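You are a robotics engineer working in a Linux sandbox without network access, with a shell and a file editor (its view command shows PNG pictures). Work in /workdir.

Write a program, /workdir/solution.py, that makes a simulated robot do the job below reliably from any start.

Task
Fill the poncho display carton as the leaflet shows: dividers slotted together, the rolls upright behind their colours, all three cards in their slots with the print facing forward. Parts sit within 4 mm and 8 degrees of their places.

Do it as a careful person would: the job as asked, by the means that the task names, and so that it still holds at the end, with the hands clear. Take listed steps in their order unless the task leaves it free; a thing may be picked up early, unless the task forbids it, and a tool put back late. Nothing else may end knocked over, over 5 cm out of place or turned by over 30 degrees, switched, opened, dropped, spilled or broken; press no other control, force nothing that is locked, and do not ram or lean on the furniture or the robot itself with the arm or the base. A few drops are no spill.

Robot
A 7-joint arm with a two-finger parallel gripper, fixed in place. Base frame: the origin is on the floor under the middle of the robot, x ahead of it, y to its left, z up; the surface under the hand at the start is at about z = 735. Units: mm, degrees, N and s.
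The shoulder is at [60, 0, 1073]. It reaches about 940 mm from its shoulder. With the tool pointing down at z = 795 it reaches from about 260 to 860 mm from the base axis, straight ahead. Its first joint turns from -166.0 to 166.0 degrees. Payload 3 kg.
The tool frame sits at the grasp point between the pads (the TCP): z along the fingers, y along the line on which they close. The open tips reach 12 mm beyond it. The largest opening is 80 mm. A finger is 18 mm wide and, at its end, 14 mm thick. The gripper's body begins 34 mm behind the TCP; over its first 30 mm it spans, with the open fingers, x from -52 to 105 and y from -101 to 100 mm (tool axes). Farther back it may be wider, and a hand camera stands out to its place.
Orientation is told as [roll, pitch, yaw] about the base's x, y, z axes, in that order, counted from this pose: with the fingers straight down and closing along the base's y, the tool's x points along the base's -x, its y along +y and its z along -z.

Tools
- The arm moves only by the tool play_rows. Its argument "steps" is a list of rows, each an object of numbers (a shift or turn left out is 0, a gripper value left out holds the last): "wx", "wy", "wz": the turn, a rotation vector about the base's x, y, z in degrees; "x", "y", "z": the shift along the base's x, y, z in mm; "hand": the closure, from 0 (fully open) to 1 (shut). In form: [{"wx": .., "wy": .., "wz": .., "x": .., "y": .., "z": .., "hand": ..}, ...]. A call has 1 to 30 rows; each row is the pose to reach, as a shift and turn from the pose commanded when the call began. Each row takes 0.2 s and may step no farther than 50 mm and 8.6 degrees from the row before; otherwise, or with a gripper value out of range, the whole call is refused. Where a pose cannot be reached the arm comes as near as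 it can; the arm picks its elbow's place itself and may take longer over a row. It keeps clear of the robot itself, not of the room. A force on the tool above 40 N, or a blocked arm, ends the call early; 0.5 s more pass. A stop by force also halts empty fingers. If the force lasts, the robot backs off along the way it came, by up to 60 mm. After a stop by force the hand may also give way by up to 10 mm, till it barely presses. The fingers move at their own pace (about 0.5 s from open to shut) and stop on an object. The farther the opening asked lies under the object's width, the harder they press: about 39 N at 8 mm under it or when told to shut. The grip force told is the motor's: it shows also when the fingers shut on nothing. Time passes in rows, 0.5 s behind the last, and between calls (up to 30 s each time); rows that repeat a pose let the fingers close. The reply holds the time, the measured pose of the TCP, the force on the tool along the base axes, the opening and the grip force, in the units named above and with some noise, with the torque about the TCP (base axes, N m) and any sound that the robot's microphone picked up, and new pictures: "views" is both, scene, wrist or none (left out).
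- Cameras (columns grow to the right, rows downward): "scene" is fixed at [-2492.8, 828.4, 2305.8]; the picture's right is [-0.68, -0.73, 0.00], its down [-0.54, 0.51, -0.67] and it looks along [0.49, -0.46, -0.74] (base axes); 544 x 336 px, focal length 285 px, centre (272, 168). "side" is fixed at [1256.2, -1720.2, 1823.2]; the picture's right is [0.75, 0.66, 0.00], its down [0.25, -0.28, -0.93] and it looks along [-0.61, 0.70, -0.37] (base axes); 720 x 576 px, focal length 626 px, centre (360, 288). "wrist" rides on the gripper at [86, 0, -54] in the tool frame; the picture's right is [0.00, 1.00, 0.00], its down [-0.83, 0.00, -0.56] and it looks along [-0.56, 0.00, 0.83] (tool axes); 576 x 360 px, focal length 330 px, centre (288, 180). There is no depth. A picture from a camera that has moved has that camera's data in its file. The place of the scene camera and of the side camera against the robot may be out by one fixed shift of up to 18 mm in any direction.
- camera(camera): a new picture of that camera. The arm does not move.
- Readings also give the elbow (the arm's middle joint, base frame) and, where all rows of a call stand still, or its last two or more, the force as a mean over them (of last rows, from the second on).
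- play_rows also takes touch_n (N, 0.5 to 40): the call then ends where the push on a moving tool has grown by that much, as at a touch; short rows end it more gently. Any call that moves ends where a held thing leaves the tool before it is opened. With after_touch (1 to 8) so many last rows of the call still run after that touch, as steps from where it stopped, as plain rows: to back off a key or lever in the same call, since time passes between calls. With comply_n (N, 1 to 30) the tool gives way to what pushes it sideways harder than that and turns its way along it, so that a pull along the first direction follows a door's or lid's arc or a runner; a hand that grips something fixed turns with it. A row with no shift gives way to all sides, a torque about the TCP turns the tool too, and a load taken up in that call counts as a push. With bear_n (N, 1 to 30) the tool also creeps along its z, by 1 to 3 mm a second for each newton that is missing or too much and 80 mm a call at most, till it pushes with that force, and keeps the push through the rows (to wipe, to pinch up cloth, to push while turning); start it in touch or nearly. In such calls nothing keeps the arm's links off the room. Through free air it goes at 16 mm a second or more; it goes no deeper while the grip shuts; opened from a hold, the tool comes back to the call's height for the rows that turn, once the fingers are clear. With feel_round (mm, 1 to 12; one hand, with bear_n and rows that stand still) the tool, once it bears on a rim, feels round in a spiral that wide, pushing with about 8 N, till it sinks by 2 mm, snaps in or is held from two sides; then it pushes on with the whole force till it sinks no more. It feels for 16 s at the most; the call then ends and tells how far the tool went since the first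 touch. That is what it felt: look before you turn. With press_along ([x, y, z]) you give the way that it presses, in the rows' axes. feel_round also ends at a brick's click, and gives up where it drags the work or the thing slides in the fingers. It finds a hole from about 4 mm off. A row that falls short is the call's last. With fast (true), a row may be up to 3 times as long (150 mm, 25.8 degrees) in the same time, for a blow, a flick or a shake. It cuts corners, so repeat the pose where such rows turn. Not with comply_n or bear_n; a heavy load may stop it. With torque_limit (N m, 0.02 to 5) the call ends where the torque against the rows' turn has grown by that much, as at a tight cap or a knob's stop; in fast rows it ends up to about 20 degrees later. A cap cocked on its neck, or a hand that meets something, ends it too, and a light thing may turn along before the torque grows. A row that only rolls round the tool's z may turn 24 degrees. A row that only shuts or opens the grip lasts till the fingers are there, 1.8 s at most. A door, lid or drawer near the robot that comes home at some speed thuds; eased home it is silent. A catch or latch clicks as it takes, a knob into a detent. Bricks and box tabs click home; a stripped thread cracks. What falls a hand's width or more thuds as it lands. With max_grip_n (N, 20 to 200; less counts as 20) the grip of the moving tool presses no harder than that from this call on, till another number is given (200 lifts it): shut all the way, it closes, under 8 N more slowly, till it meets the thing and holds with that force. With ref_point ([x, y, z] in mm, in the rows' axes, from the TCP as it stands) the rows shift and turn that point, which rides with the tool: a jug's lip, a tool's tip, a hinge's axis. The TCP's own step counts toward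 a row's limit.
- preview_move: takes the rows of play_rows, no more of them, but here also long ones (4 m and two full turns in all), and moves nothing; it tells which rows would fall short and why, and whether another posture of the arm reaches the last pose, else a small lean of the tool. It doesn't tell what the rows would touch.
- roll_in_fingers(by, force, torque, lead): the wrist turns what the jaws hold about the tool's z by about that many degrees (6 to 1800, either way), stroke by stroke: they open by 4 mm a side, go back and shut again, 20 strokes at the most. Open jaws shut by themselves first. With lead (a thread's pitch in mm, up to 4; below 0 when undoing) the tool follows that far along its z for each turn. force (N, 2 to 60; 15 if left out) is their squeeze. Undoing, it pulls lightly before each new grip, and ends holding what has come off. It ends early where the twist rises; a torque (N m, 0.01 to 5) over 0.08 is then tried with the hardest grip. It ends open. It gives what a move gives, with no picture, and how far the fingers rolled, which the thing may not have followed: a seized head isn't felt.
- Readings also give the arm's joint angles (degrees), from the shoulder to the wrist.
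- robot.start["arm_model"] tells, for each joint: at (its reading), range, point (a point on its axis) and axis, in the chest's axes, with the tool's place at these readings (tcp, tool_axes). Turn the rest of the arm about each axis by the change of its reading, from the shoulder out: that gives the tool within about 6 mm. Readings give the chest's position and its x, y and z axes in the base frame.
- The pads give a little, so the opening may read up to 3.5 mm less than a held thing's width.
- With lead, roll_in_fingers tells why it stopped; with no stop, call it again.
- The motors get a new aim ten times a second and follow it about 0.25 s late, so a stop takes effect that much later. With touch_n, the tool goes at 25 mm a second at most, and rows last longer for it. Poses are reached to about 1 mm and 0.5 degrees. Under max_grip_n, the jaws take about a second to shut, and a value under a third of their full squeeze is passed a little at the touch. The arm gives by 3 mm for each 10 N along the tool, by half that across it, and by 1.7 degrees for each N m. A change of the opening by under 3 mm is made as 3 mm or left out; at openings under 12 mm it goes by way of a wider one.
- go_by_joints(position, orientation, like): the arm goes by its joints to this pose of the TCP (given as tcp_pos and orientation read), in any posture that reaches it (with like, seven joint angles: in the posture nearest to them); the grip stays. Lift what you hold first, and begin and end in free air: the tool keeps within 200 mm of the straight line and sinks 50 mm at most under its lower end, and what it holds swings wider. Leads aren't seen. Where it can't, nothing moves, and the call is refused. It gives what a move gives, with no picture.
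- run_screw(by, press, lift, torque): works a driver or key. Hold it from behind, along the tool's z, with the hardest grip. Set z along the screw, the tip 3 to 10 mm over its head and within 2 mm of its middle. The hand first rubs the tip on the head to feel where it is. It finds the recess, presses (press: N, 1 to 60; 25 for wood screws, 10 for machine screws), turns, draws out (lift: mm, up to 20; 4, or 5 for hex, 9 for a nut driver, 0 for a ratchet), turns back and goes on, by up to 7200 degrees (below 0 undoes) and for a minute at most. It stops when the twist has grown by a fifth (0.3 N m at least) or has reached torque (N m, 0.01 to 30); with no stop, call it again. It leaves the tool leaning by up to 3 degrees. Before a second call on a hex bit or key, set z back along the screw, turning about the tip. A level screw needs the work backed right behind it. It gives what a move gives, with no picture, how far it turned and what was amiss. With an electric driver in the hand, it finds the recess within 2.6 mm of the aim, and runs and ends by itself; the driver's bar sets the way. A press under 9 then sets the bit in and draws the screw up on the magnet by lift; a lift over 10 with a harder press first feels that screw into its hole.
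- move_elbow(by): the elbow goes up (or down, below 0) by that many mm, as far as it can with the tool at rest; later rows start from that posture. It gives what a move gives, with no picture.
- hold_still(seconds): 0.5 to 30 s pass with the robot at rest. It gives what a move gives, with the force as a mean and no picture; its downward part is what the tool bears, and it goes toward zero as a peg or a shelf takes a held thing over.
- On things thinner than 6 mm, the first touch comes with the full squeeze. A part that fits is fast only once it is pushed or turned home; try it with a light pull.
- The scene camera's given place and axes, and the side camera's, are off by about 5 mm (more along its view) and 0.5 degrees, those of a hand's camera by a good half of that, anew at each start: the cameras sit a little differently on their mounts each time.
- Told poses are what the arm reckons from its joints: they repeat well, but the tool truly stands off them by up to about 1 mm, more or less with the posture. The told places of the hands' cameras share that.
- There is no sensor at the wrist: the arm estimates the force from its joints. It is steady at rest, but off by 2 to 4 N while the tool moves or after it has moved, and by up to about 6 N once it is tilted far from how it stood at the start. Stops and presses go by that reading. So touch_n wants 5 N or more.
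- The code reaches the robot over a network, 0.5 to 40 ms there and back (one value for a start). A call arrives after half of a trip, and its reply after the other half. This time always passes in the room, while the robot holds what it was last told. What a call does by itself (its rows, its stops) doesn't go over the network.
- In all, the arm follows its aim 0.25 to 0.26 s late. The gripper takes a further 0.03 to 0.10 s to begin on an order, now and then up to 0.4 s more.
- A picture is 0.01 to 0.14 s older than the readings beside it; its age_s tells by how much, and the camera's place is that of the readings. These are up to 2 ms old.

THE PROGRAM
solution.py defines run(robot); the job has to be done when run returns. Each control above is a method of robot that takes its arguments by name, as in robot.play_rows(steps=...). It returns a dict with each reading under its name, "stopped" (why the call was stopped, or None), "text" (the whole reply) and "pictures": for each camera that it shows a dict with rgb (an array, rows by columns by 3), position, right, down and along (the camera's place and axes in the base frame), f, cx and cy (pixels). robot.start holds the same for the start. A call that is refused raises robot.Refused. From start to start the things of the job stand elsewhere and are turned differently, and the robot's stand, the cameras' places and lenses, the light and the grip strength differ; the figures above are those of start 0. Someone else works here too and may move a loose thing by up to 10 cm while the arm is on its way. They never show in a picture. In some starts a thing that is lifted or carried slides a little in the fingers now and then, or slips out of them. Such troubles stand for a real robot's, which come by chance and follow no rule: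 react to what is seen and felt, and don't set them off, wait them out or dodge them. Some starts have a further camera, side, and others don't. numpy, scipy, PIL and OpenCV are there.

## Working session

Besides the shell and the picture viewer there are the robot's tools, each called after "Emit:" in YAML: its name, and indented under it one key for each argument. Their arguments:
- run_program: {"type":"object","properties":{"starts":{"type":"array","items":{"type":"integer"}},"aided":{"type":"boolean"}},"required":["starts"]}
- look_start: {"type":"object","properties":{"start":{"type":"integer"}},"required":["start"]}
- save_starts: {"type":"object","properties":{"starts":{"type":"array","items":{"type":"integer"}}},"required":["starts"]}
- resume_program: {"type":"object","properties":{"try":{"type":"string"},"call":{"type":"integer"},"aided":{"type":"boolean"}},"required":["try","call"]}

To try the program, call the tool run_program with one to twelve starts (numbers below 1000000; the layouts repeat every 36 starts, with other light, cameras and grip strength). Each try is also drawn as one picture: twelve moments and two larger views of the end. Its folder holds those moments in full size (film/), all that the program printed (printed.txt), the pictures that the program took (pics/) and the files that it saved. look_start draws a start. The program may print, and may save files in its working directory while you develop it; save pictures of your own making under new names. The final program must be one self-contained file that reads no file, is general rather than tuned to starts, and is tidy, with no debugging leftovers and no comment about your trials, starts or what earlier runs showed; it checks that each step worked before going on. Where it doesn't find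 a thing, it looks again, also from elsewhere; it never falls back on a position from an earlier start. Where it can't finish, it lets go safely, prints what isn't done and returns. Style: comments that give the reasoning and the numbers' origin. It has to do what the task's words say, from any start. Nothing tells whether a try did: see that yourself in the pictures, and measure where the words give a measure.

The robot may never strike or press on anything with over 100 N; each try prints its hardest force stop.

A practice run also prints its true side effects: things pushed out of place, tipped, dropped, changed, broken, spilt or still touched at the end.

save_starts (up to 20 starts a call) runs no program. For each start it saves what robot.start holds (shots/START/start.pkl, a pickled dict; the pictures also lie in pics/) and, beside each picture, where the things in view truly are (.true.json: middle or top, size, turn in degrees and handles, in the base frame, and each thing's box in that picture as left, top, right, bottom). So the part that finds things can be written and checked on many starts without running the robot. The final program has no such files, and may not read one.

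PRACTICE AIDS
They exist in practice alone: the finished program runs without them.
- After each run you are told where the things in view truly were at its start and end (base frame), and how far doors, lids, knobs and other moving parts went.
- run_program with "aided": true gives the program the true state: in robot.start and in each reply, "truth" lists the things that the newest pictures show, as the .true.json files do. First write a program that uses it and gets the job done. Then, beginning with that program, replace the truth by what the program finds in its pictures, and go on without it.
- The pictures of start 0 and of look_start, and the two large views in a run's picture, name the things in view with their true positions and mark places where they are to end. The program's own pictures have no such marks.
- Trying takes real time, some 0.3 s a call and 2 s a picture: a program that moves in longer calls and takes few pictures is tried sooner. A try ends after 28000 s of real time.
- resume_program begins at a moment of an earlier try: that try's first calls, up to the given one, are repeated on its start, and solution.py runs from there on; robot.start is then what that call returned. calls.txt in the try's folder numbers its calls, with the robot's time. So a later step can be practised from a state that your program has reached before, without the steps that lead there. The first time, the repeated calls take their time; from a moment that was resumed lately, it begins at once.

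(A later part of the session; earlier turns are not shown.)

```bash
cd /workdir; cat src/c_job.py
```

```text
# ---------------------------------------------------------------- the workplace

TRAVEL = 230.0      # the TCP's height over the mat on its way: a held roll then passes 50 mm over those that stand
# In the mat frame: the front of the first stand, the board's front, back and sides, and the table's front.
FRONT_RAIL, BOARD_FRONT, BOARD_BACK, BOARD_SIDE, TABLE_FRONT = -163.0, -185.0, 145.0, 421.0, -225.0
CARTON_DEPTH, CARTON_WIDTH = 180.0, 230.0
RIM_OUTLINE = np.array([(u, side * CARTON_WIDTH / 2, RIM) for side in (-1, 1) for u in range(-90, 91, 10)]
                       + [(side * CARTON_DEPTH / 2, v, RIM) for side in (-1, 1) for v in range(-110, 111, 10)])
# The leaflet stands behind the mat and leans back by 30 degrees.
LEAFLET = np.array([(167 + 0.58 * z, v, z) for v in range(-210, 211, 15) for z in range(0, 200, 15)])


class Workplace:
    """Knows where things are, and moves the hand among them."""

    def __init__(self, robot):
        self.arm = Arm(robot)
        self.carton = self.mat = None
        self.rolls = []         # those that stand on the mat
        self.fallen = []        # the foot frames of those that don't
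        self.done = []          # the names of the parts that are in the carton
        self.tints = {}         # how each part's colour looks in this light
        self.put_back = None    # a function that puts the held part safely away
        self.travel = TRAVEL

    def at_travel_height(self, tool):
        return within_reach(raised(dipped(tool), max(0.0, self.carton[2, 3] + self.travel - tool[2, 3])))

    def approachable(self, tool):
        """Whether the arm can come down to a pose from travel height without its last joint running out."""
        high = self.at_travel_height(tool)
        (*_, before), (*_, after) = wrist_of(high), wrist_of(tool)
        return (reachable(high) and reachable(raised(tool, 40)) and abs(after - before) < 90 and -195 < after < 108
                and unlike(tool, self.arm.unreached, 100))

    def move(self, *path, **options):
        """A move that nothing should stop."""
        if not self.arm.move(*path, **options):
            raise Trouble(f'the arm was {self.arm.stopped}')

    def go(self, tool):
        """Up, across and down to a pose in free air."""
        arm = self.arm
        if arm.aim[2, 3] < self.carton[2, 3] + self.travel - 15:
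            self.move(self.at_travel_height(arm.aim))
        high = self.at_travel_height(tool)
        if not arm.swing(high):
            raise Trouble(f'the arm was {arm.stopped}')
        if tool[2, 3] < high[2, 3] - 1:
            self.move(tool, touch_n=15)

    def let_go(self, opening):
        self.arm.set_jaws(opening)
        self.move(within_reach(raised(self.arm.aim, 40)), step=12)
        self.travel = TRAVEL

    def look_at(self, frame, point, yaw, distance, pitch=0.0):
        self.go(looking_at(apply(frame, point), heading(frame) + yaw, distance, pitch))
        return self.arm.look()

    def on_plan(self, frame):
        """A frame's u and v on the mat."""
        return (inverse(self.mat) @ frame)[:2, 3]

    def empty_cells(self):
        return [cell for cell in CELLS if cell.name not in self.done]

    def roll_outlines(self, but=None):
        places = ([roll.place for roll in self.rolls if roll is not but]
                  + [apply(self.carton, cell.place) for cell in CELLS if cell.name in self.done])
        return ([place + ROLL_OUTLINE for place in places]
                + [apply(foot, ROLL_OUTLINE) for foot in self.fallen if foot is not but])

    def obstacles(self, but=None):
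        """Points on all that a hand may meet when it works from above."""
        return np.vstack([apply(self.mat, LEAFLET), apply(self.carton, RIM_OUTLINE), *self.roll_outlines(but)])

    def panels(self, but=None):
        """The carton's walls, the edges of board and table, the rails and the sheets: foot frame, length, height."""
        panels = ([(self.carton @ pose(u), CARTON_WIDTH, RIM) for u in (-90, -79, 79, 90)]
                  + [(self.carton @ pose(0, v, rz=90), CARTON_DEPTH, RIM) for v in (-113, 113)]
                  + [(self.mat @ pose(BOARD_FRONT, z=-TABLE_TO_MAT), 2 * BOARD_SIDE, TABLE_TO_MAT),
                     (self.mat @ pose(TABLE_FRONT, z=-TABLE_TO_MAT - 30), 1000, 30)])
        for sheet in DIVIDERS + CARDS:
            panels += [(self.mat @ sheet.stand @ pose(u), sheet.rail, RAIL) for u in (-8, 8)]
            if sheet is not but:
                foot = self.carton @ sheet.seat if sheet.name in self.done else self.mat @ sheet.stand
                panels.append((foot, sheet.length, sheet.height))
        return panels

    def clutter(self, but=None):
        """Points on all that a hand may meet when it comes in low; too close for a finger to fit between."""
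        return np.vstack([self.obstacles(but), *(apply(foot, patch(length / 2, height % 11, height, pitch=11))
                                                 for foot, length, height in self.panels(but))])

    def room(self, tool, opening, clutter):
        """How far the hand stays from the clutter, the board and the table; 0 out of reach."""
        u, v, z = apply(inverse(self.mat), hand_corners(tool, opening)).T
        off_board = np.max([z, BOARD_FRONT - u, u - BOARD_BACK, np.abs(v) - BOARD_SIDE], 0)
        off_ground = np.minimum(off_board, np.maximum(z + TABLE_TO_MAT, TABLE_FRONT - u)).min()
        return min(off_ground, room_for(tool, opening, clutter)) if off_ground > 0 and reachable(tool) else 0.0

    def free_spot(self, footprint, grip, opening, clutter):
        """A frame well within the mat, near the robot, with room for a held thing and for the hand."""
        taken = cKDTree(clutter[:, :2])
        places = product(range(-145, 110, 25), range(-380, 200, 20), range(-180, 180, 30))
        for u, v, turn in sorted(places, key=lambda p: np.linalg.norm(apply(self.mat, (*p[:2], 0))) + abs(p[2])):
            spot, on_mat = self.mat @ pose(u, v, rz=turn), apply(pose(u, v, rz=turn), footprint)
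            if (-175 < on_mat[:, 0].min() and on_mat[:, 0].max() < 130 and on_mat[:, 1].min() > -400
                    and taken.query(apply(spot, footprint)[:, :2])[0].min() > 16
                    and self.room(spot @ grip, opening, clutter) > 6 and self.approachable(spot @ grip)):
                return spot
        raise Trouble('there is no room on the mat')

    def find_carton(self):
        """Find the carton from where the hand is, or else along an arc round the robot."""
        arm, rim_z = self.arm, TABLE + TABLE_TO_MAT + RIM
        azimuth = np.degrees(np.arctan2(arm.tool[1, 3], arm.tool[0, 3]))
        for turn in (None, 0, 30, -30, 60, -60):
            if turn is not None:
                arm.swing(looking_at(apply(pose(rz=azimuth + turn), [610, 0, rim_z]), azimuth + turn, 460, 10))
            view = arm.look()
            carton, agree = fit_edges(view, spot_carton(view, rim_z), RIM_EDGES, (5.0, 2.0), True)
            log('spot', agree)
            if agree >= 16:     # two thirds of the marks on the short walls
                self.carton = carton
                return
        raise Trouble('the carton was not found')

    def calibrate(self):
        """Measure the camera's mount and the carton together.

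        The hand turns and tilts between the views: an error of the mount turns with it, the carton doesn't.
        If the carton is moved meanwhile the views disagree, and it begins anew.
        """
        for _ in range(3):
            self.find_carton()
            views, cartons = [], []
            for point, yaw, distance, pitch in (((0, 0), -60, 280, 0), ((0, 90), 0, 300, 0), ((0, -90), 0, 300, 0),
                                                ((-110, 0), 90, 300, 0), ((50, 0), 90, 300, 0), ((0, 0), 90, 270, 30),
                                                ((0, 0), 180, 280, 0), ((0, 0), 180, 260, 20)):
                view = self.look_at(self.carton, (*point, RIM), yaw, distance, pitch)
                carton, agree = fit_edges(view, self.carton, RIM_EDGES, (8.0, 3.0, 1.5), True)
                if agree >= 12:
                    views.append(view)
                    cartons.append(carton)
            if len(views) >= 6:
                mount, carton, error = fit_mount(views, cartons)
                log('cal', len(views), error, mount[:3, 3], carton[:3, 3], heading(carton))
                if error < 0.4:     # pixels, which are about a millimetre each
                    self.arm.mount, self.carton = mount, carton
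                    return
        raise Trouble('the views of the carton do not agree')

    def follow_carton(self, view, guess):
        """Measure the carton near a guess; True if a third of the short walls shows, as a held part hides much."""
        carton, agree = fit_edges(view, guess, RIM_EDGES, (4.0, 1.5))
        log('track', agree, (inverse(self.carton) @ carton)[:2, 3], heading(inverse(self.carton) @ carton))
        if agree >= 8:
            self.carton = carton
        return agree >= 8

    def check_carton(self, yaw):
        """Measure the carton anew, and search for it if it has been moved.

        The hand is turned as it will be for the next step, so that the arm's own errors are much the same.
        """
        for _ in range(2):
            for distance, pitch in ((300, 0), (400, 25)):
                if self.follow_carton(self.look_at(self.carton, (0, 0, RIM), yaw, distance, pitch), self.carton):
                    return
            for side in (0, 60, -60):
                view = self.look_at(self.carton, (0, side, RIM), yaw, 450, 25)
                if self.follow_carton(view, spot_carton(view, self.carton[2, 3] + RIM)):
                    log('CARTON MOVED')
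                    break
        raise Trouble('the carton was not found')

    def find_mat(self, guess):
        """Measure the mat by its front and left edges; gives the picture, which shows the stands.

        If the edges aren't near the guess, the sheets in their stands are sought from higher up for a better one.
        """
        waiting = [sheet for sheet in DIVIDERS + CARDS if sheet.name not in self.done]
        grid = shift_grid(120, 120, 2.0)

        def match(view, mat):
            shift, clarity = peak(grid, sum(outline_score(view, mat @ sheet.stand, sheet, grid, 2.0, False)
                                            for sheet in waiting))
            return clarity, mat @ pose(*shift)

        self.arm.set_jaws(80)
        for pitch in (0, 10, 20):
            view = self.look_at(guess, (-50, 275, 56), 0, 335, pitch / 2)
            mat, agree = fit_edges(view, guess, MAT_EDGES, (12.0, 2.0))
            log('rack', (inverse(guess) @ mat)[:3, 3], agree)
            if agree >= 10:     # half of the marks on the left edge
                self.mat = mat
                return view
            view = self.look_at(guess, (-40, 275, 56), 0, 450, pitch)
            guess = max((match(view, guess @ pose(rz=turn)) for turn in range(-20, 21, 2)), key=first)[1]
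        raise Trouble('the stands were not found')

    def learn_tints(self, view):
        """Note the sheets' tints while they are in their stands, in case one has to be searched for."""
        def tint(sheet):
            face = patch(0.4 * sheet.length, 0.6 * sheet.height, 0.9 * sheet.height)
            return np.nanmedian(tint_of(view.colours(apply(self.mat @ sheet.stand, face))), 0)

        brown = np.median([tint(sheet) for sheet in DIVIDERS], 0)
        self.tints.update({sheet.name: tint(sheet) if is_card(sheet) else brown for sheet in DIVIDERS + CARDS})


# ---------------------------------------------------------------- fitting the dividers and cards
# The force reading is off by up to 4 N in motion, so a touch is taken at 7 to 9 N, well under what harms card.

class SheetWork(Workplace):
    """Takes sheets from their stands by their faces and puts them into their slots."""

    def see_sheet(self, sheet, foot, reach=25, least=0.28):
        """The frame, shifted along its y by up to `reach` to where the sheet stands; None if it is not there.

        Its outline has to show with the `least` contrast: as a rule, about half of that which counts in full.
        """
        self.arm.set_jaws(80)
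        for distance, pitch in ((260, 0), (300, 12)):
            view = self.look_at(foot, (0, 0, sheet.height), 0, distance, pitch)
            grid = shift_grid(3 + sheet.height / 15, reach, 0.4)    # it may lean by 4 degrees in its gap
            shift, clarity = peak(grid, outline_score(view, foot, sheet, grid, 1.0))
            log('sheet', sheet.name.replace(' ', '_'), shift, clarity)
            if clarity > least:
                return foot @ pose(0, shift[1])
        return None

    def plan_grip(self, sheet, foot):
        """The grip nearest to the middle and to upright with which the arm reaches both the stand and the slot.

        Where reach is short, the hand tilts toward the robot in the sheet's plane, and the sheet is leaned as far
        as its stand allows. The last divider is always leaned, to keep the hand off the header card behind it.
        Gives the grip, the foot frame so leaned, and which way the hand is turned.
        """
        seat, obstacles = self.carton @ sheet.seat, self.obstacles()
        leans = (-3.5,) if sheet is DIVIDERS[-1] else (0.0, -2.5)
        options = [(tilt + shift / 3 - lean - depth / 2 + (side < 0), tilt, shift, lean, depth, side)
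                   for tilt in range(0, 48, 3) for shift in range(0, sheet.length // 2 - 12, 6)
                   for lean in leans for depth in sheet.depths for side in (90, -90)]
        for _, tilt, shift, lean, depth, side in sorted(options):
            grip = pose(0, -shift, sheet.height - depth, rx=tilt) @ pose(rz=side) @ DOWN
            leaning = foot @ pose(ry=lean)
            tools = leaning @ grip, raised(seat @ grip, 24)     # the last 24 mm may be left to press_home
            if (all(reachable(raised(tool, up)) for tool in tools for up in (0, 25))
                    and all(room_for(tool, THICKNESS, obstacles) > 2 for tool in tools)
                    and room_for(grip, 20, edge_of(sheet, sheet.height)) > 3):
                log('grip', sheet.name, tilt, side, lean, shift, depth)
                return grip, leaning, side
        raise Trouble(f'the {sheet.name} is out of reach')

    def take_sheet(self, sheet, foot):
        """Grip a sheet and draw it out of its stand; gives the grip and which way the hand is turned."""
        arm = self.arm
        grip, foot, side = self.plan_grip(sheet, foot)
        tool = foot @ grip
        # Wide enough for a leaning sheet, and narrow enough to pass between the dividers, 43 mm apart.
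        arm.set_jaws(18 + sheet.height / 5 if is_card(sheet) else 22)
        # To the last divider, and from it, the hand passes 15 mm farther in front of the header card.
        aside = pose(*(foot[:3, 0] * (-15 if sheet is DIVIDERS[-1] else 0)))
        above = tool @ pose(z=-46)
        self.go(within_reach(aside @ tool @ pose(z=-70)))
        self.move(aside @ above, above, tool, touch_n=8)
        if not arm.grasp(THICKNESS, 40):
            raise Trouble(f'the fingers missed the {sheet.name}')
        # The pads centre the sheet between them; in its plane, the hand's measured error stays in the grip.
        shift, turn = difference(grip, inverse(foot) @ arm.tool)
        grip = pose(0, *(grip[1:3, 3] + shift[1:]), rx=turn[0]) @ pose(*-grip[:3, 3]) @ grip
        self.travel = TRAVEL + sheet.height / 3
        self.put_back = partial(self.put_in_stand, sheet, grip)
        self.move(foot @ pose(z=RAIL + 4) @ inverse(foot) @ tool, step=6)
        self.move(within_reach(aside @ foot @ pose(z=40) @ inverse(foot) @ tool), step=15)
        return grip, side

    def settle(self, standing):
        """Lower the held sheet onto its foot; gives how far over the pose the hand then stands.

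        A sheet that hangs askew is turned square in the fingers by this, but its corner sticks and
        stops each push after a few degrees. So the push is renewed until the hand sinks no more.
        """
        arm = self.arm
        self.go(raised(standing, 45))
        for _ in range(10):
            level = arm.tool[2, 3]
            arm.move(raised(standing, (arm.tool - standing)[2, 3] + 3), raised(standing, -12), step=3, touch_n=12)
            log('levelled', (arm.tool - standing)[2, 3])
            if arm.tool[2, 3] > level - 1:
                break
        return (arm.tool - standing)[2, 3]

    def level_on_mat(self, sheet, grip):
        """Stand the held sheet on the mat, which squares it up and shows how far it has slid; gives the new grip."""
        spot = self.free_spot(edge_of(sheet, 0), grip, THICKNESS, self.clutter(sheet))
        grip = raised(grip, self.settle(spot @ grip))
        self.put_back = partial(self.put_in_stand, sheet, grip)
        return grip

    def feel_for_gap(self, across, tall):
        """Move the held sheet over a rail, in steps smaller than its play in the gap, until it sinks.

        A tall one would only lean, so it is lifted for each step.
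        """
        arm = self.arm
        for _ in range(20):
            level = arm.tool[2, 3]
            if tall:
                self.move(raised(arm.aim, 4))
            arm.bear_down(0.6 * across)
            if arm.tool[2, 3] < level - 2.5:
                return True
        return False

    def put_in_stand(self, sheet, grip):
        """Set the held sheet on the near rail of the spare stand, find the gap from there and let go."""
        arm, stand = self.arm, self.mat @ spare_stand(sheet)
        for beside in (-5, -8, -3):
            on_rail = stand @ pose(beside, z=RAIL) @ grip
            self.settle(on_rail)
            found = self.feel_for_gap(stand[:3, 0], grip[2, 3] > 50)
            arm.bear_down((0, 0))
            log('STAND', beside + (arm.tool - on_rail)[:3, 3] @ stand[:3, 0], RAIL + (arm.tool - on_rail)[2, 3])
            if found or (arm.tool - on_rail)[2, 3] < 3 - RAIL:
                break
        arm.set_jaws(14)
        self.move(arm.aim @ pose(z=-40), step=12)

    def enter_slot(self, sheet, grip, aside):
        """One attempt to lower the sheet into its slot; gives how far the hand stopped over its seat, or None.

        The slot is hardly longer than the sheet. So the sheet goes in tipped, one corner first and a little
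        inward; it is then moved against that end of the slot and levelled, which brings the other corner in.
        """
        arm, seat = self.arm, self.carton @ sheet.seat @ pose(0, aside)
        slot_depth, corner = RIM - sheet.seat[2, 3], pose(0, -sheet.tab / 2)
        tip, inward = np.degrees(min(14 / sheet.tab, 0.12)), min(3.0, sheet.tab / 50)

        def at(across, along, height, tip=0.0):
            return (seat @ pose(across, along, slot_depth) @ corner @ pose(rx=tip) @ inverse(corner)
                    @ pose(z=height) @ grip)

        # A tilted hand may come near the rim or the rolls before the sheet is home; it stops short of them.
        seated, obstacles = at(0, -0.7, -slot_depth), self.obstacles()
        lowest = next((up for up in range(-6, 24) if room_for(raised(seated, up), 14, obstacles) > 2), 24)
        deepest, hover = lowest - slot_depth, 35
        self.go(at(0, inward, 60, tip))
        # A corner that lands on the rim is lifted a little and tried beside, in steps of the slot's play.
        for across in (0, -0.6, 0.6, 0, -1.2, 1.2, -0.6, 0.6, -1.8, 1.8):
            self.move(at(across, inward, hover, tip), rest=2)
            entered = arm.move(at(across, inward, -4, tip), at(across, -1.5, -4, tip),
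                               at(across, -1.0, max(-16, deepest), tip), at(across, -0.7, max(-22, deepest)),
                               step=3, touch_n=8)
            log('tap', across, entered, apply(inverse(seat) @ arm.tool @ inverse(grip), (0, 0, 0)), (arm.tool - at(across, inward, 0, tip))[2, 3])
            if entered or abs((arm.tool - at(across, inward, 0, tip))[2, 3]) > 2:
                break
            hover = 6
        if entered and deepest < -22:
            arm.move(at(across, -0.7, deepest), step=4, touch_n=9)
        short = (arm.tool - seated)[2, 3]
        log('seated', sheet.name.replace(' ', '_'), across, lowest, entered, short, apply(inverse(seat) @ arm.tool @ inverse(grip), (0, 0, 0)))
        if entered and short < max(lowest + 3, 12):     # it may have slid down in the fingers by that much
            return short
        log('MISSED')
        self.move(raised(arm.aim, slot_depth + 30 - short), step=8)
        return None

    def insert_sheet(self, sheet, grip, side):
        """Lower the held sheet into its slot; gives how far the hand stopped over its seat.

        A miss means that the sheet has slid in the fingers or has met the slot's end. So it is squared up, the
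        carton is measured again, and from the third attempt on the aim is varied along the slot.
        """
        for aside in (0, 0, 1.5, -1.5, 2.5, -2.5, 4, -4):
            self.check_carton(wrap(side + heading(sheet.seat), 45))
            short = self.enter_slot(sheet, grip, aside)
            if short is not None:
                return short
            grip = self.level_on_mat(sheet, grip)
        raise Trouble(f'the {sheet.name} does not go into its slot')

    def press_home(self, sheet):
        """Press on the sheet's top with the shut fingertips; gives how high it stands over its seat."""
        arm, top = self.arm, self.carton @ sheet.seat @ pose(z=sheet.height + 12)
        # The hand keeps its long side along the carton's. On a short divider it presses with one fingertip.
        touching = top @ (pose(7, rz=90) if heading(sheet.seat) else pose()) @ DOWN
        arm.set_jaws(0, 20)
        self.go(within_reach(raised(touching, 32)))
        arm.move(raised(touching, 32), raised(touching, -6), step=3, touch_n=7)
        high = (arm.tool - touching)[2, 3]
        log('pressed', high)
        self.move(within_reach(raised(touching, 35)))
        return high

    def fit_sheet(self, sheet, foot):
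        """Take a sheet to its seat, to within 3 of the 4 mm allowed. One that jams is drawn out again."""
        for _ in range(3):
            high = self.insert_sheet(sheet, *self.take_sheet(sheet, foot))
            self.let_go(14)
            if abs(high) > 1.5:
                high = self.press_home(sheet)
            if abs(high) < 3.0:
                return
            log('NOT HOME')
            foot = raised(self.carton @ sheet.seat, high)
        raise Trouble(f'the {sheet.name} does not go home')


def spare_stand(sheet):
    """The empty stand with the most room round it: the second, as the first is close to the table's edge."""
    return DIVIDERS[0 if sheet is DIVIDERS[0] else 1].stand


# ---------------------------------------------------------------- fitting the rolls

class RollWork(Workplace):
    """Takes rolls that stand on the mat and puts them into their cells."""

    def __init__(self, robot):
        super().__init__(robot)
        self.false_caps = []    # seen as standing rolls, but not there to take: a leaning roll looks like that

    def survey_rolls(self):
        """Find the rolls that stand on the mat. Two pictures must agree, or a cap at another height could mislead."""
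        self.arm.set_jaws(80)
        views, sightings = [], []
        for point, yaw, distance, pitch in (((-30, -270), 0, 350, 12), ((-30, -240), 90, 430, 25),
                                            ((-30, -60), 0, 430, 20), ((-30, 0), 90, 430, 25)):
            views.append(self.look_at(self.mat, (*point, ROLL_HEIGHT), yaw, distance, pitch))
            sightings += find_rolls(views[-1], self.mat @ pose(-20, -130), 260, 380)
            self.rolls = []
            for roll in sightings:
                u, v, _ = apply(inverse(self.carton), roll.place)
                outside = abs(u) > CARTON_DEPTH / 2 or abs(v) > CARTON_WIDTH / 2
                known = any(np.linalg.norm(roll.place - other.place) < 30 for other in self.rolls + self.false_caps)
                if outside and not known and sum(roll_shows(view, roll) for view in views) > 1:
                    self.rolls.append(roll)
                    self.tints.setdefault(roll.colour, roll.tint)
            log('rolls', len(self.rolls), 'empty', len(self.empty_cells())) if len(views) > 1 else 0
            if len(self.rolls) >= len(self.empty_cells()):
                return

    def rolls_in_carton(self):
        """The rolls that are seen upright in cells, by the cells' names."""
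        self.arm.set_jaws(80)
        seen = {}
        for yaw, distance, pitch in ((90, 330, 25), (0, 380, 25)):
            view = self.look_at(self.carton, (0, 0, RIM), yaw, distance, pitch)
            self.follow_carton(view, self.carton)
            seen.update({cell.name: roll for roll in find_rolls(view, self.carton @ pose(z=4), 70, 95)
                         for cell in CELLS if np.linalg.norm(roll.place - apply(self.carton, cell.place)) < 10})
            log('cells', len(seen))
            if len(seen) == len(CELLS):
                break
        return seen

    def roll_grip(self, roll):
        """The most upright tool pose for a roll that is within reach and leaves the hand room, and its lean.

        The fingers close along a diagonal if they can, where the neighbours are farthest away.
        """
        obstacles = self.obstacles(but=roll)
        for lean in sorted(range(-36, 37, 4), key=abs):
            options = []
            for yaw in range(-135, 225, 15):
                tool = (pose(*roll.place, rz=heading(self.mat) + yaw)
                        @ pose(z=ROLL_GRIP + min(abs(lean) / 3, 5), ry=lean) @ DOWN)
                if reachable(tool) and reachable(raised(tool, 30)):
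                    room = room_for(tool, 60, obstacles)
                    if room > 2:
                        options.append((min(room, 8) - abs(yaw - 45) / 90, yaw, tool))
            if options:
                return max(options)[2], lean
        return None, None

    def take_roll(self, colour):
        """Pick up the handiest roll of that colour, after a look from close by; gives the hand's lean."""
        arm = self.arm
        options = [(roll, *self.roll_grip(roll)) for roll in self.rolls if roll.colour == colour]
        options = [option for option in options if option[1] is not None]
        if not options:
            raise Trouble(f'no {colour} roll stands within reach')
        roll, tool, lean = min(options, key=lambda option: (abs(option[2]), np.linalg.norm(option[0].place)))
        arm.set_jaws(60)        # 7 mm to spare on each side
        self.false_caps.append(roll)
        self.go(within_reach(tool @ pose(z=-85)))
        view = arm.look()
        near = [seen.place for seen in find_rolls(view, pose(*roll.place), 8, 8) if seen.colour == colour]
        place = near[0] if near else roll.place
        if np.linalg.norm(place - roll.place) > 4 or not (near or roll_shows(view, roll)):
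            raise Trouble(f'the {colour} roll is not where it was seen')
        log('roll', colour, lean, place - roll.place)
        tool = pose(*(place - roll.place)) @ tool
        self.move(tool @ pose(z=-42))
        self.move(tool, touch_n=8)
        if not arm.grasp(2 * ROLL_RADIUS, 25):      # a light grip, as a roll may be soft
            raise Trouble(f'the fingers missed the {colour} roll')
        self.false_caps.pop()
        self.rolls = [other for other in self.rolls if other is not roll]
        self.put_back = partial(self.set_roll_down, inverse(pose(*place, rz=heading(self.mat))) @ tool)
        self.move(raised(tool, 30), step=15)
        return lean

    def set_roll_down(self, grip, rest=np.eye(4)):
        """Put the held roll on a free spot of the mat; `rest` is its foot frame against that spot."""
        resting = self.free_spot(apply(rest, ROLL_OUTLINE), rest @ grip, 60, self.clutter()) @ rest @ grip
        self.go(raised(resting, 35))
        self.arm.move(raised(resting, -12), step=4, touch_n=9)
        log('set down', (self.arm.tool - resting)[2, 3])
        self.let_go(60)

    def fit_roll(self, cell):
        """Fill a cell. Only an upright hand fits among the rolls, so a roll that is far off is first set nearer."""
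        arm = self.arm
        for _ in range(3):
            if not self.take_roll(cell.colour):
                break
            self.put_back()
            self.survey_rolls()
        else:
            raise Trouble(f'the {cell.name} cannot be taken from above')
        for _ in range(3):
            # Turned by 45 degrees, the fingers go down in the cell's corners, between the neighbours.
            self.check_carton(45)
            seated = self.carton @ pose(*cell.place, rz=45) @ pose(z=ROLL_GRIP) @ DOWN
            self.move(raised(seated, 125), raised(seated, 78), rest=2)
            arm.move(raised(seated, -5), touch_n=9, step=6)
            log('placed', cell.colour, bool(arm.stopped), (arm.tool - seated)[2, 3])
            # On the dividers it would stop 56 mm short; 20 mm allow for a roll that has slid in the fingers.
            if (arm.tool - seated)[2, 3] < 20:
                self.let_go(54)
                return
            log('MISSED')
        raise Trouble(f'the {cell.name} does not go into its cell')
```

```bash
cd /workdir; cat src/b_find.py src/b2_fallen.py
```

```text
# ---------------------------------------------------------------- the rolls

ROLL_RADIUS, ROLL_HEIGHT = 23.0, 100.0
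CAP_HEIGHT = 97.8       # the edge of the black cap, which is 12 mm across, on the roll's domed top
ROLL_GRIP = 78.0        # over the label, and high enough for the fingertips to stay out of the cells
ROLL_OUTLINE = np.array([(radius * np.cos(angle), radius * np.sin(angle), z)
                         for radius, z in (*((23, z) for z in (0, 15, 30, 45, 60, 74, 87)), (15, 96), (5, 100))
                         for angle in np.radians(np.arange(0, 360, 15))])
# Each colour's hue, and how far a colour cast may shift it; in the order of the marks on the carton's front.
HUES = {'yellow': (47, 17), 'red': (357, 20), 'blue': (220, 30), 'green': (125, 45)}
Roll = namedtuple('Roll', 'colour place tint')
Cell = namedtuple('Cell', 'name colour place')
# The dividers make cells of 53 mm on the carton's floor, which is 4 mm thick.
CELLS = [Cell(f'{row} {colour} roll', colour, (u, v, 4.0))
         for colour, v in zip(HUES, (79.5, 26.5, -26.5, -79.5))
         for row, u in (('back', 53.0), ('middle', 0.0), ('front', -53.0))]


def colour_name(rgb):
    hue = cv2.cvtColor(np.float32([[rgb]]), cv2.COLOR_RGB2HSV)[0, 0, 0]
    return next((name for name, (middle, spread) in HUES.items() if abs(wrap(hue - middle)) < spread), None)


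def tint_of(rgb):
    """A colour without its brightness."""
    level = rgb.mean(-1, keepdims=True)
    return (rgb - level) / (level + 3)


def find_rolls(view, ground, half_x, half_y):
    """The rolls that stand on the ground frame's x-y plane: black caps with one colour all round them."""
    frame = ground @ pose(z=CAP_HEIGHT)
    colours, x, y = view.plan(frame, half_x + 14, half_y + 14, 1.0)
    chroma = np.nan_to_num(np.ptp(colours, axis=2))
    angles = np.radians(np.arange(0, 360, 30))
    circle = np.c_[np.cos(angles), np.sin(angles)]
    spokes = np.c_[circle, np.zeros(len(circle))]
    # Two of the twelve points on the ring, 10 mm from the middle, may lie in a glint.
    ring = np.sort([shifted(chroma, *(10.0 * way)) for way in circle], axis=0)[2]
    score = cv2.blur((ring - cv2.blur(chroma, (5, 5))) / (ring + 30), (3, 3))
    rolls = []
    while score.max() > 0.3:
        row, column = np.unravel_index(score.argmax(), score.shape)
        cv2.circle(score, (int(column), int(row)), 15, 0, -1)
        middle = np.array([x[row], y[column], 0.0])
        round_cap = np.nan_to_num(view.colours(apply(frame, middle + 10.0 * spokes)))
        names = [colour_name(rgb) for rgb in round_cap]
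        colour = max(HUES, key=names.count)
        if names.count(colour) < 10:
            continue
        # Centre on the cap's edge, which lies where the brightness has risen half way along each spoke.
        radii = np.arange(1.5, 10.5, 0.1)
        for _ in range(2):
            level = np.nan_to_num(view.colours(apply(frame, middle + spokes[:, None] * radii[:, None])).max(2))
            half = (level[:, :5].mean(1) + level[:, -5:].mean(1)) / 2
            edge = radii[0] + 0.1 * (level < half[:, None]).sum(1)
            middle = middle + 2 * (edge[:, None] * spokes).mean(0)
        dark = level[:, 0].mean() < 0.7 * np.median(level[:, -1])
        if dark and 4.2 < edge.mean() < 7.5 and edge.std() < 1.0:
            rolls.append(Roll(colour, apply(ground, middle), np.median(tint_of(round_cap), 0)))
    return rolls


def roll_shows(view, roll):
    """Whether the cap and the colour round it lie where they should; this also works at a flat angle."""
    sideways = 11.0 * unit(np.cross(roll.place - view.camera[:3, 3], (0, 0, 1)))
    cap, *beside = np.nan_to_num(view.colours(roll.place + [0, 0, CAP_HEIGHT] + np.outer((0, -1, 1), sideways)))
    return all(colour_name(rgb) == roll.colour and np.ptp(cap) < 0.5 * np.ptp(rgb) for rgb in beside)


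# ---------------------------------------------------------------- the dividers and cards

def patch(half, low, high, middles=(0,), pitch=3.0):
    """A grid of points in a sheet's plane: from low to high, and `half` to each side of the middles."""
    return np.array([(0, middle + y, z) for middle in middles
                     for y in np.linspace(-half, half, int(2 * half / pitch) + 1)
                     for z in np.linspace(low, high, int((high - low) / pitch) + 1)])


THICKNESS = 3.0
TAB_HEIGHT = 30.0       # of the header card's tab; also the depth of the slots for the cards
RAIL = 12.0             # the height of a stand: two rails, 16 mm wide in all, with a gap of 4 mm
# tab:    the length of the foot
# depths: how far under the top edge to grip, the best first; the fingertips have to stay over the rim
# stand:  the foot frame in its stand, against the mat, and rail: that stand's length
# seat:   the foot frame in the carton, against the carton
# holes:  points in the slits or beside the tab, and text: six rows across its lettering; they tell how it lies
Sheet = namedtuple('Sheet', 'name length height tab depths stand rail seat holes text')
LONG = 221, 120, patch(1.5, 32, 52, (-53, 0, 53), 1.5)
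SHORT = 154, 140, patch(1.5, 4, 24, (-26.5, 26.5), 1.5)
# In the order in which they stand on the mat, from the front, so that none hides the next one.
DIVIDERS = [Sheet(name, length, 56, length, (20, 14), pose(-155 + 43.1 * k, 275), rail,
                  pose(u, v, 4, rz=turn), holes, ())
            for k, (name, (length, rail, holes), u, v, turn) in enumerate((
                ('back long divider', LONG, 26.5, 0, 0),
                ('front long divider', LONG, -26.5, 0, 0),
                ('left short divider', SHORT, 0, 53, -90),
                ('middle short divider', SHORT, 0, 0, -90),
                ('right short divider', SHORT, 0, -53, -90)))]
# The cards stand with their print to the front, so they go into their slots without being turned.
CARDS = [Sheet('header card', 220, 122, 160, (24, 18, 12), pose(116, 275), 120, pose(84, 0, RIM - TAB_HEIGHT),
               patch(10, 5, 25, (-95, 95)), patch(22, 40, 55, (-60, 60))),
         Sheet('ONE SIZE card', 52, 66, 52, (8,), pose(69, 220), 40, pose(-84, -55, RIM - TAB_HEIGHT),
               (), patch(18, 42, 57)),
         Sheet('NEW card', 52, 66, 52, (8,), pose(69, 330), 40, pose(-84, 55, RIM - TAB_HEIGHT),
               (), patch(18, 42, 57))]


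def is_card(sheet):
    return len(sheet.text) > 0


def edge_of(sheet, height):
    return np.linspace((0, -sheet.length / 2, height), (0, sheet.length / 2, height), 23)


def face_of(sheet):
    face = patch(sheet.length / 2, 0, sheet.height, pitch=4)
    return face[(np.abs(face[:, 1]) <= sheet.tab / 2) | (face[:, 2] >= TAB_HEIGHT)]


def outline_score(view, foot, sheet, shifts, gap, leaning=True):
    """How clearly the ends and the top edge of an upright sheet show, for each shift (x, y, 0) of it.

    The sheet is seen from -x. Colours are compared `gap` mm to either side of each edge, and the contrasts are
    multiplied, so that every edge has to show. With `leaning`, the shift along x is that of the top alone.
    """
    def contrast(points, across):
        share = np.ones_like(points)
        if leaning:
            share[:, 0] = points[:, 2] / sheet.height
        spots = shifts[..., None, :] * share + points
        inner, outer = (np.log(view.colours(apply(foot, spots + way * gap * np.array(across))) + 10)
                        for way in (-1, 1))
        return np.nan_to_num(np.abs(inner - outer).max(-1)).clip(0, 0.6).mean(-1)

    # The ends are judged on the tab where there is one; else near the top, which no neighbour hides.
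    heights = (6.0, 26.0) if sheet.tab < sheet.length else (sheet.height - 22, sheet.height - 3)
    score = 1.0
    for side in (-1, 1):
        end, corner = side * sheet.tab / 2, side * sheet.length / 2
        score = score * contrast(np.linspace(*((-THICKNESS / 2, end, z) for z in heights), 8), (0, side, 0))
        score = score * contrast(np.linspace(*((THICKNESS / 2, part * corner, sheet.height)
                                               for part in (0.4, 0.9)), 8), (1, 0, 0))
    return score ** 0.25


def peak(grid, score):
    """The middle of the highest hill of a score over a grid, and its height."""
    top = np.unravel_index(score.argmax(), score.shape)
    weight = np.maximum(score - 0.8 * score[top], 0) * (np.linalg.norm(grid - grid[top], axis=-1) < 3.0) + 1e-12
    return (grid * weight[..., None]).sum((0, 1)) / weight.sum(), score[top]


# ---------------------------------------------------------------- seeing what has fallen
# A fallen part may lie any way, so many guesses at its pose are held against pictures from all sides.
# A guess is a frame in the part's middle, with y along its length; for a sheet, x is its normal.
# A score judges a stack of guesses from 0 to 1; it forgives errors of about `gap` mm.

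def scatter(rng, places, length, width):
    """Guesses in the mat frame at places on its plan: flat, steep, sloping or on end.

    They rest on the mat, on the stands, on the carton or on the rolls; the likelier ways are drawn more often.
    """
    count = len(places)
    lean = rng.choice((0, 0, 45, 90, 90, 135), count) + rng.normal(0, 14, count)
    slope = rng.normal(0, rng.choice((4, 20), count)) + 90 * (rng.random(count) < 0.06)
    turn = rng.choice((0, 180), count) + rng.normal(0, rng.choice((5, 90), count))
    support = rng.choice((0, 0, 0, 10, 10, 10, 62, 62, 100), count)
    guesses = pose(*places.T, rx=slope, rz=turn) @ pose(ry=lean)
    guesses[:, 2, 3] = np.abs(guesses[:, 2, 1:3]) @ (length, width) / 2 + support
    return guesses


def vary(rng, guesses, amounts):
    """The guesses, moved at random: most along their length and about it, which shows least."""
    steps = rng.normal(size=(len(guesses), 6)) * (0.6, 1.2, 0.6, 0.5, 1.5, 0.5)
    return guesses @ pose(*(steps.T * amounts))


def climb(rng, score, guesses, gaps):
    """Breed the best guesses, judged ever more finely; gives the winner and its score."""
    def rate(guesses, gap):
        return np.concatenate([score(guesses[index:index + 5000], gap) for index in range(0, len(guesses), 5000)])

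    for stage, gap in enumerate(gaps):
        # Of guesses that are alike only the best goes on, so that one false hill can't crowd out the others.
        guesses = guesses[np.argsort(-rate(guesses, gap))]
        niches = np.round(guesses[:, :3, 1:] * (2, 2, 1 / 15)).astype(int)
        guesses = guesses[np.sort(np.unique(niches, axis=0, return_index=True)[1])[:max(20, 2500 >> stage)]]
        for _ in range(5 + 2 * stage):
            brood = vary(rng, np.repeat(guesses, 16, 0), np.tile(np.linspace(0, gap, 16), len(guesses)))
            scores = rate(brood, gap).reshape(-1, 16)
            guesses = brood[16 * np.arange(len(guesses)) + scores.argmax(1)]
    return guesses[scores.max(1).argmax()], scores.max()


def look_up(view, image, middles, axes, points):
    """The image's values at points given along each guess's axes; NaN outside the picture."""
    turn = view.camera[:3, :3].astype(np.float32)
    seen = np.float32(points) @ (np.float32(axes) @ turn) + np.float32(middles - view.camera[:3, 3])[:, None] @ turn
    pixels = seen[..., :2] * (view.focal / np.maximum(seen[..., 2:], 1)) + view.centre
    return cv2.remap(image, np.float32(pixels), None, cv2.INTER_LINEAR,
                     borderMode=cv2.BORDER_CONSTANT, borderValue=(np.nan,) * 4)


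def likeness(view, tint):
    """How well each pixel's tint agrees: 1 up to 35 % off, as light and shade make it, and 0 from 60 % on."""
    off = np.linalg.norm(tint_of(view.rgb) - tint, axis=2) / max(np.linalg.norm(tint), 0.3)
    return np.float32(2.4 - 4 * off).clip(0, 1)


def blank_out(image, view, points):
    """Make the outline of some points count neither for a guess nor against it."""
    cv2.fillConvexPoly(image, cv2.convexHull(np.int32(np.round(view.project(points)))), (np.nan,) * 4)


def sheet_score(views, sheet, tints, panels, leaflet):
    """A score for a sheet: each of its four edges has to show, with the sheet's tint on the inner side.

    Stands and table are as brown as a divider, so edges that known panels explain count only a third.
    The leaflet is as white as a card and shows pictures of all parts, so it is left out.
    """
    images = []
    for view in views:
        unexplained = np.ones(view.rgb.shape[:2], np.uint8)
        cv2.polylines(unexplained, np.int32(np.round(view.project(panels))), True, 0)
        images.append(cv2.merge([np.log(view.rgb[..., RED] + 10), np.log(view.rgb[..., BLUE] + 10),
                                 cv2.distanceTransform(unexplained, cv2.DIST_L2, 3).clip(0, 50),
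                                 np.max([likeness(view, tint) for tint in tints], 0)]))
        blank_out(images[-1], view, leaflet)
    half = np.array([sheet.length, sheet.height]) / 2
    face = np.array([(x * sheet.tab / 2, y * half[1], 0) for x in (-0.8, -0.4, 0, 0.4, 0.8) for y in (-0.6, 0, 0.6)])

    def score(guesses, gap):
        middles, axes = guesses[:, :3, 3], guesses[:, :3, [1, 2, 0]].transpose(0, 2, 1)
        count = 4 if gap > 6 else 8
        spread = (np.arange(count) + 0.5) / count * 2 - 1
        total = 1.0
        for out, way in ((1, -1), (1, 1), (0, -1), (0, 1)):     # the foot, the top and the two ends
            along, outward, length = axes[:, 1 - out], way * axes[:, out], half[1 - out]
            centres = middles + half[out] * outward
            if sheet.tab < sheet.length and (out, way) == (1, -1):
                length = sheet.tab / 2
            elif sheet.tab < sheet.length and out == 0:
                centres, length = centres + TAB_HEIGHT / 2 * along, length - TAB_HEIGHT / 2
            points = [(length * part, step, 0) for step in (-gap, gap) for part in spread]
            found, weights = 0.0, 0.7       # the head start marks down an edge that few pictures show
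            for view, image in zip(views, images):
                # Compare across the edge as this camera sees it; a picture that sees the sheet edge-on counts little.
                across = np.cross(along, view.camera[:3, 3] - centres)
                across /= np.linalg.norm(across, axis=1, keepdims=True)
                facing, thick = (across * outward).sum(1), THICKNESS * np.abs((across * axes[:, 2]).sum(1))
                across *= np.sign(facing)[:, None]
                inner, outer = np.split(look_up(view, image, centres + across * thick[:, None] / 2,
                                                np.stack([along, across, outward], 1), points), 2, 1)
                fresh = ((inner[..., 2] + outer[..., 2] - 2 * gap - 2) / 3).clip(0.35, 1)
                edge = fresh * inner[..., 3] * (np.abs(inner - outer)[..., :2].mean(-1) / 0.2).clip(0, 1)
                weight = ((np.abs(facing) * half[out] + thick) / (3 * gap + 4)).clip(0, 1)
                found = found + weight * np.nan_to_num(edge).mean(1)
                weights = weights + weight * np.isfinite(edge).mean(1)
            total = total * (0.1 + found / weights)
        # Print and slits may take up three tenths of the face.
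        alike = np.stack([look_up(view, image, middles, axes, face)[..., 3] for view, image in zip(views, images)])
        alike = np.nansum(alike, (0, 2)) / (np.isfinite(alike).sum((0, 2)) + 1)
        return total ** 0.25 * np.minimum(alike / 0.7, 1) ** 2
    return score


def right_way_round(views, sheet, middle):
    """Of the four ways in which a sheet fits its outline, the foot frame whose holes and lettering are seen best."""
    blank = patch(sheet.tab / 2 - 4, 6, (TAB_HEIGHT if sheet.tab < sheet.length else sheet.height) - 4)

    def evidence(foot, view):
        def levels(points):
            return np.log(view.colours(apply(foot, points)) + 10)

        sight = unit(apply(inverse(foot), view.camera[:3, 3]) - (0, 0, sheet.height / 2))[0]
        holes = text = 0.0
        if len(sheet.holes):
            holes = np.abs(levels(sheet.holes) - np.median(levels(blank), 0)).mean(1).clip(0, 0.5).mean()
        if is_card(sheet) and sight < 0:
            # Lettering varies within 6 mm along its rows, which shade doesn't. Mere grain speaks against that way.
            rows = levels(sheet.text).mean(1).reshape(-1, 6)
            text = np.abs(rows[2:] - rows[:-2]).mean() - 0.04
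        return np.nan_to_num(sight ** 2 * (holes + text))

    feet = [middle @ pose(rx=over, rz=turn) @ pose(z=-sheet.height / 2) for over in (0, 180) for turn in (0, 180)]
    log('WAYS', np.array([sum(evidence(foot, view) for view in views) for foot in feet]))
    return max(feet, key=lambda foot: sum(evidence(foot, view) for view in views))


def roll_patches(gap):
    """Points (along, across, toward the camera) on a roll's two coloured bands, on its label and round it.

    The label reaches from 19 to 57 mm over the foot, which tells the foot from the top.
    """
    def skin(heights, inset=gap):
        return [(z - 50, (ROLL_RADIUS - inset) * np.sin(angle), (ROLL_RADIUS - inset) * np.cos(angle))
                for z in heights for angle in np.radians((-80, -40, 0, 40, 80))]

    round_it = [(z - 50, side * (ROLL_RADIUS + gap), 0) for z in (10, 68, 80) for side in (-1, 1)]
    ends = [(-50 - gap, 0, ROLL_RADIUS + gap), (-50 - gap, 0, -ROLL_RADIUS - gap), (50 + gap, 0, 0)]
    return skin((1 + gap, 18 - gap)), skin((59 + gap, 87 - gap)), skin((19 + gap, 57 - gap), 0), round_it + ends


def roll_score(views, tint, known):
    """A score for a roll: its tint on both bands, and neither on the label nor round it. Known rolls are left out."""
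    masks = []
    for view in views:
        masks.append(likeness(view, tint))
        for outline in known:
            blank_out(masks[-1], view, outline)

    def score(guesses, gap):
        patches = roll_patches(gap)
        member = np.repeat(np.eye(4), [len(points) for points in patches], 0)
        middles, along = guesses[:, :3, 3], guesses[:, :3, 1]
        right, seen = 0.0, 4.0      # the head start marks down a patch that few pictures show
        for view, mask in zip(views, masks):
            across = np.cross(view.camera[:3, 3] - middles, along)
            across /= np.linalg.norm(across, axis=1, keepdims=True)
            axes = np.stack([along, across, np.cross(along, across)], 1)
            found = look_up(view, mask, middles, axes, np.vstack(patches))
            right = right + np.nan_to_num(np.abs(found - member[:, 2:].sum(1))) @ member
            seen = seen + np.isfinite(found) @ member
        return (right / seen).prod(1)
    return score
```

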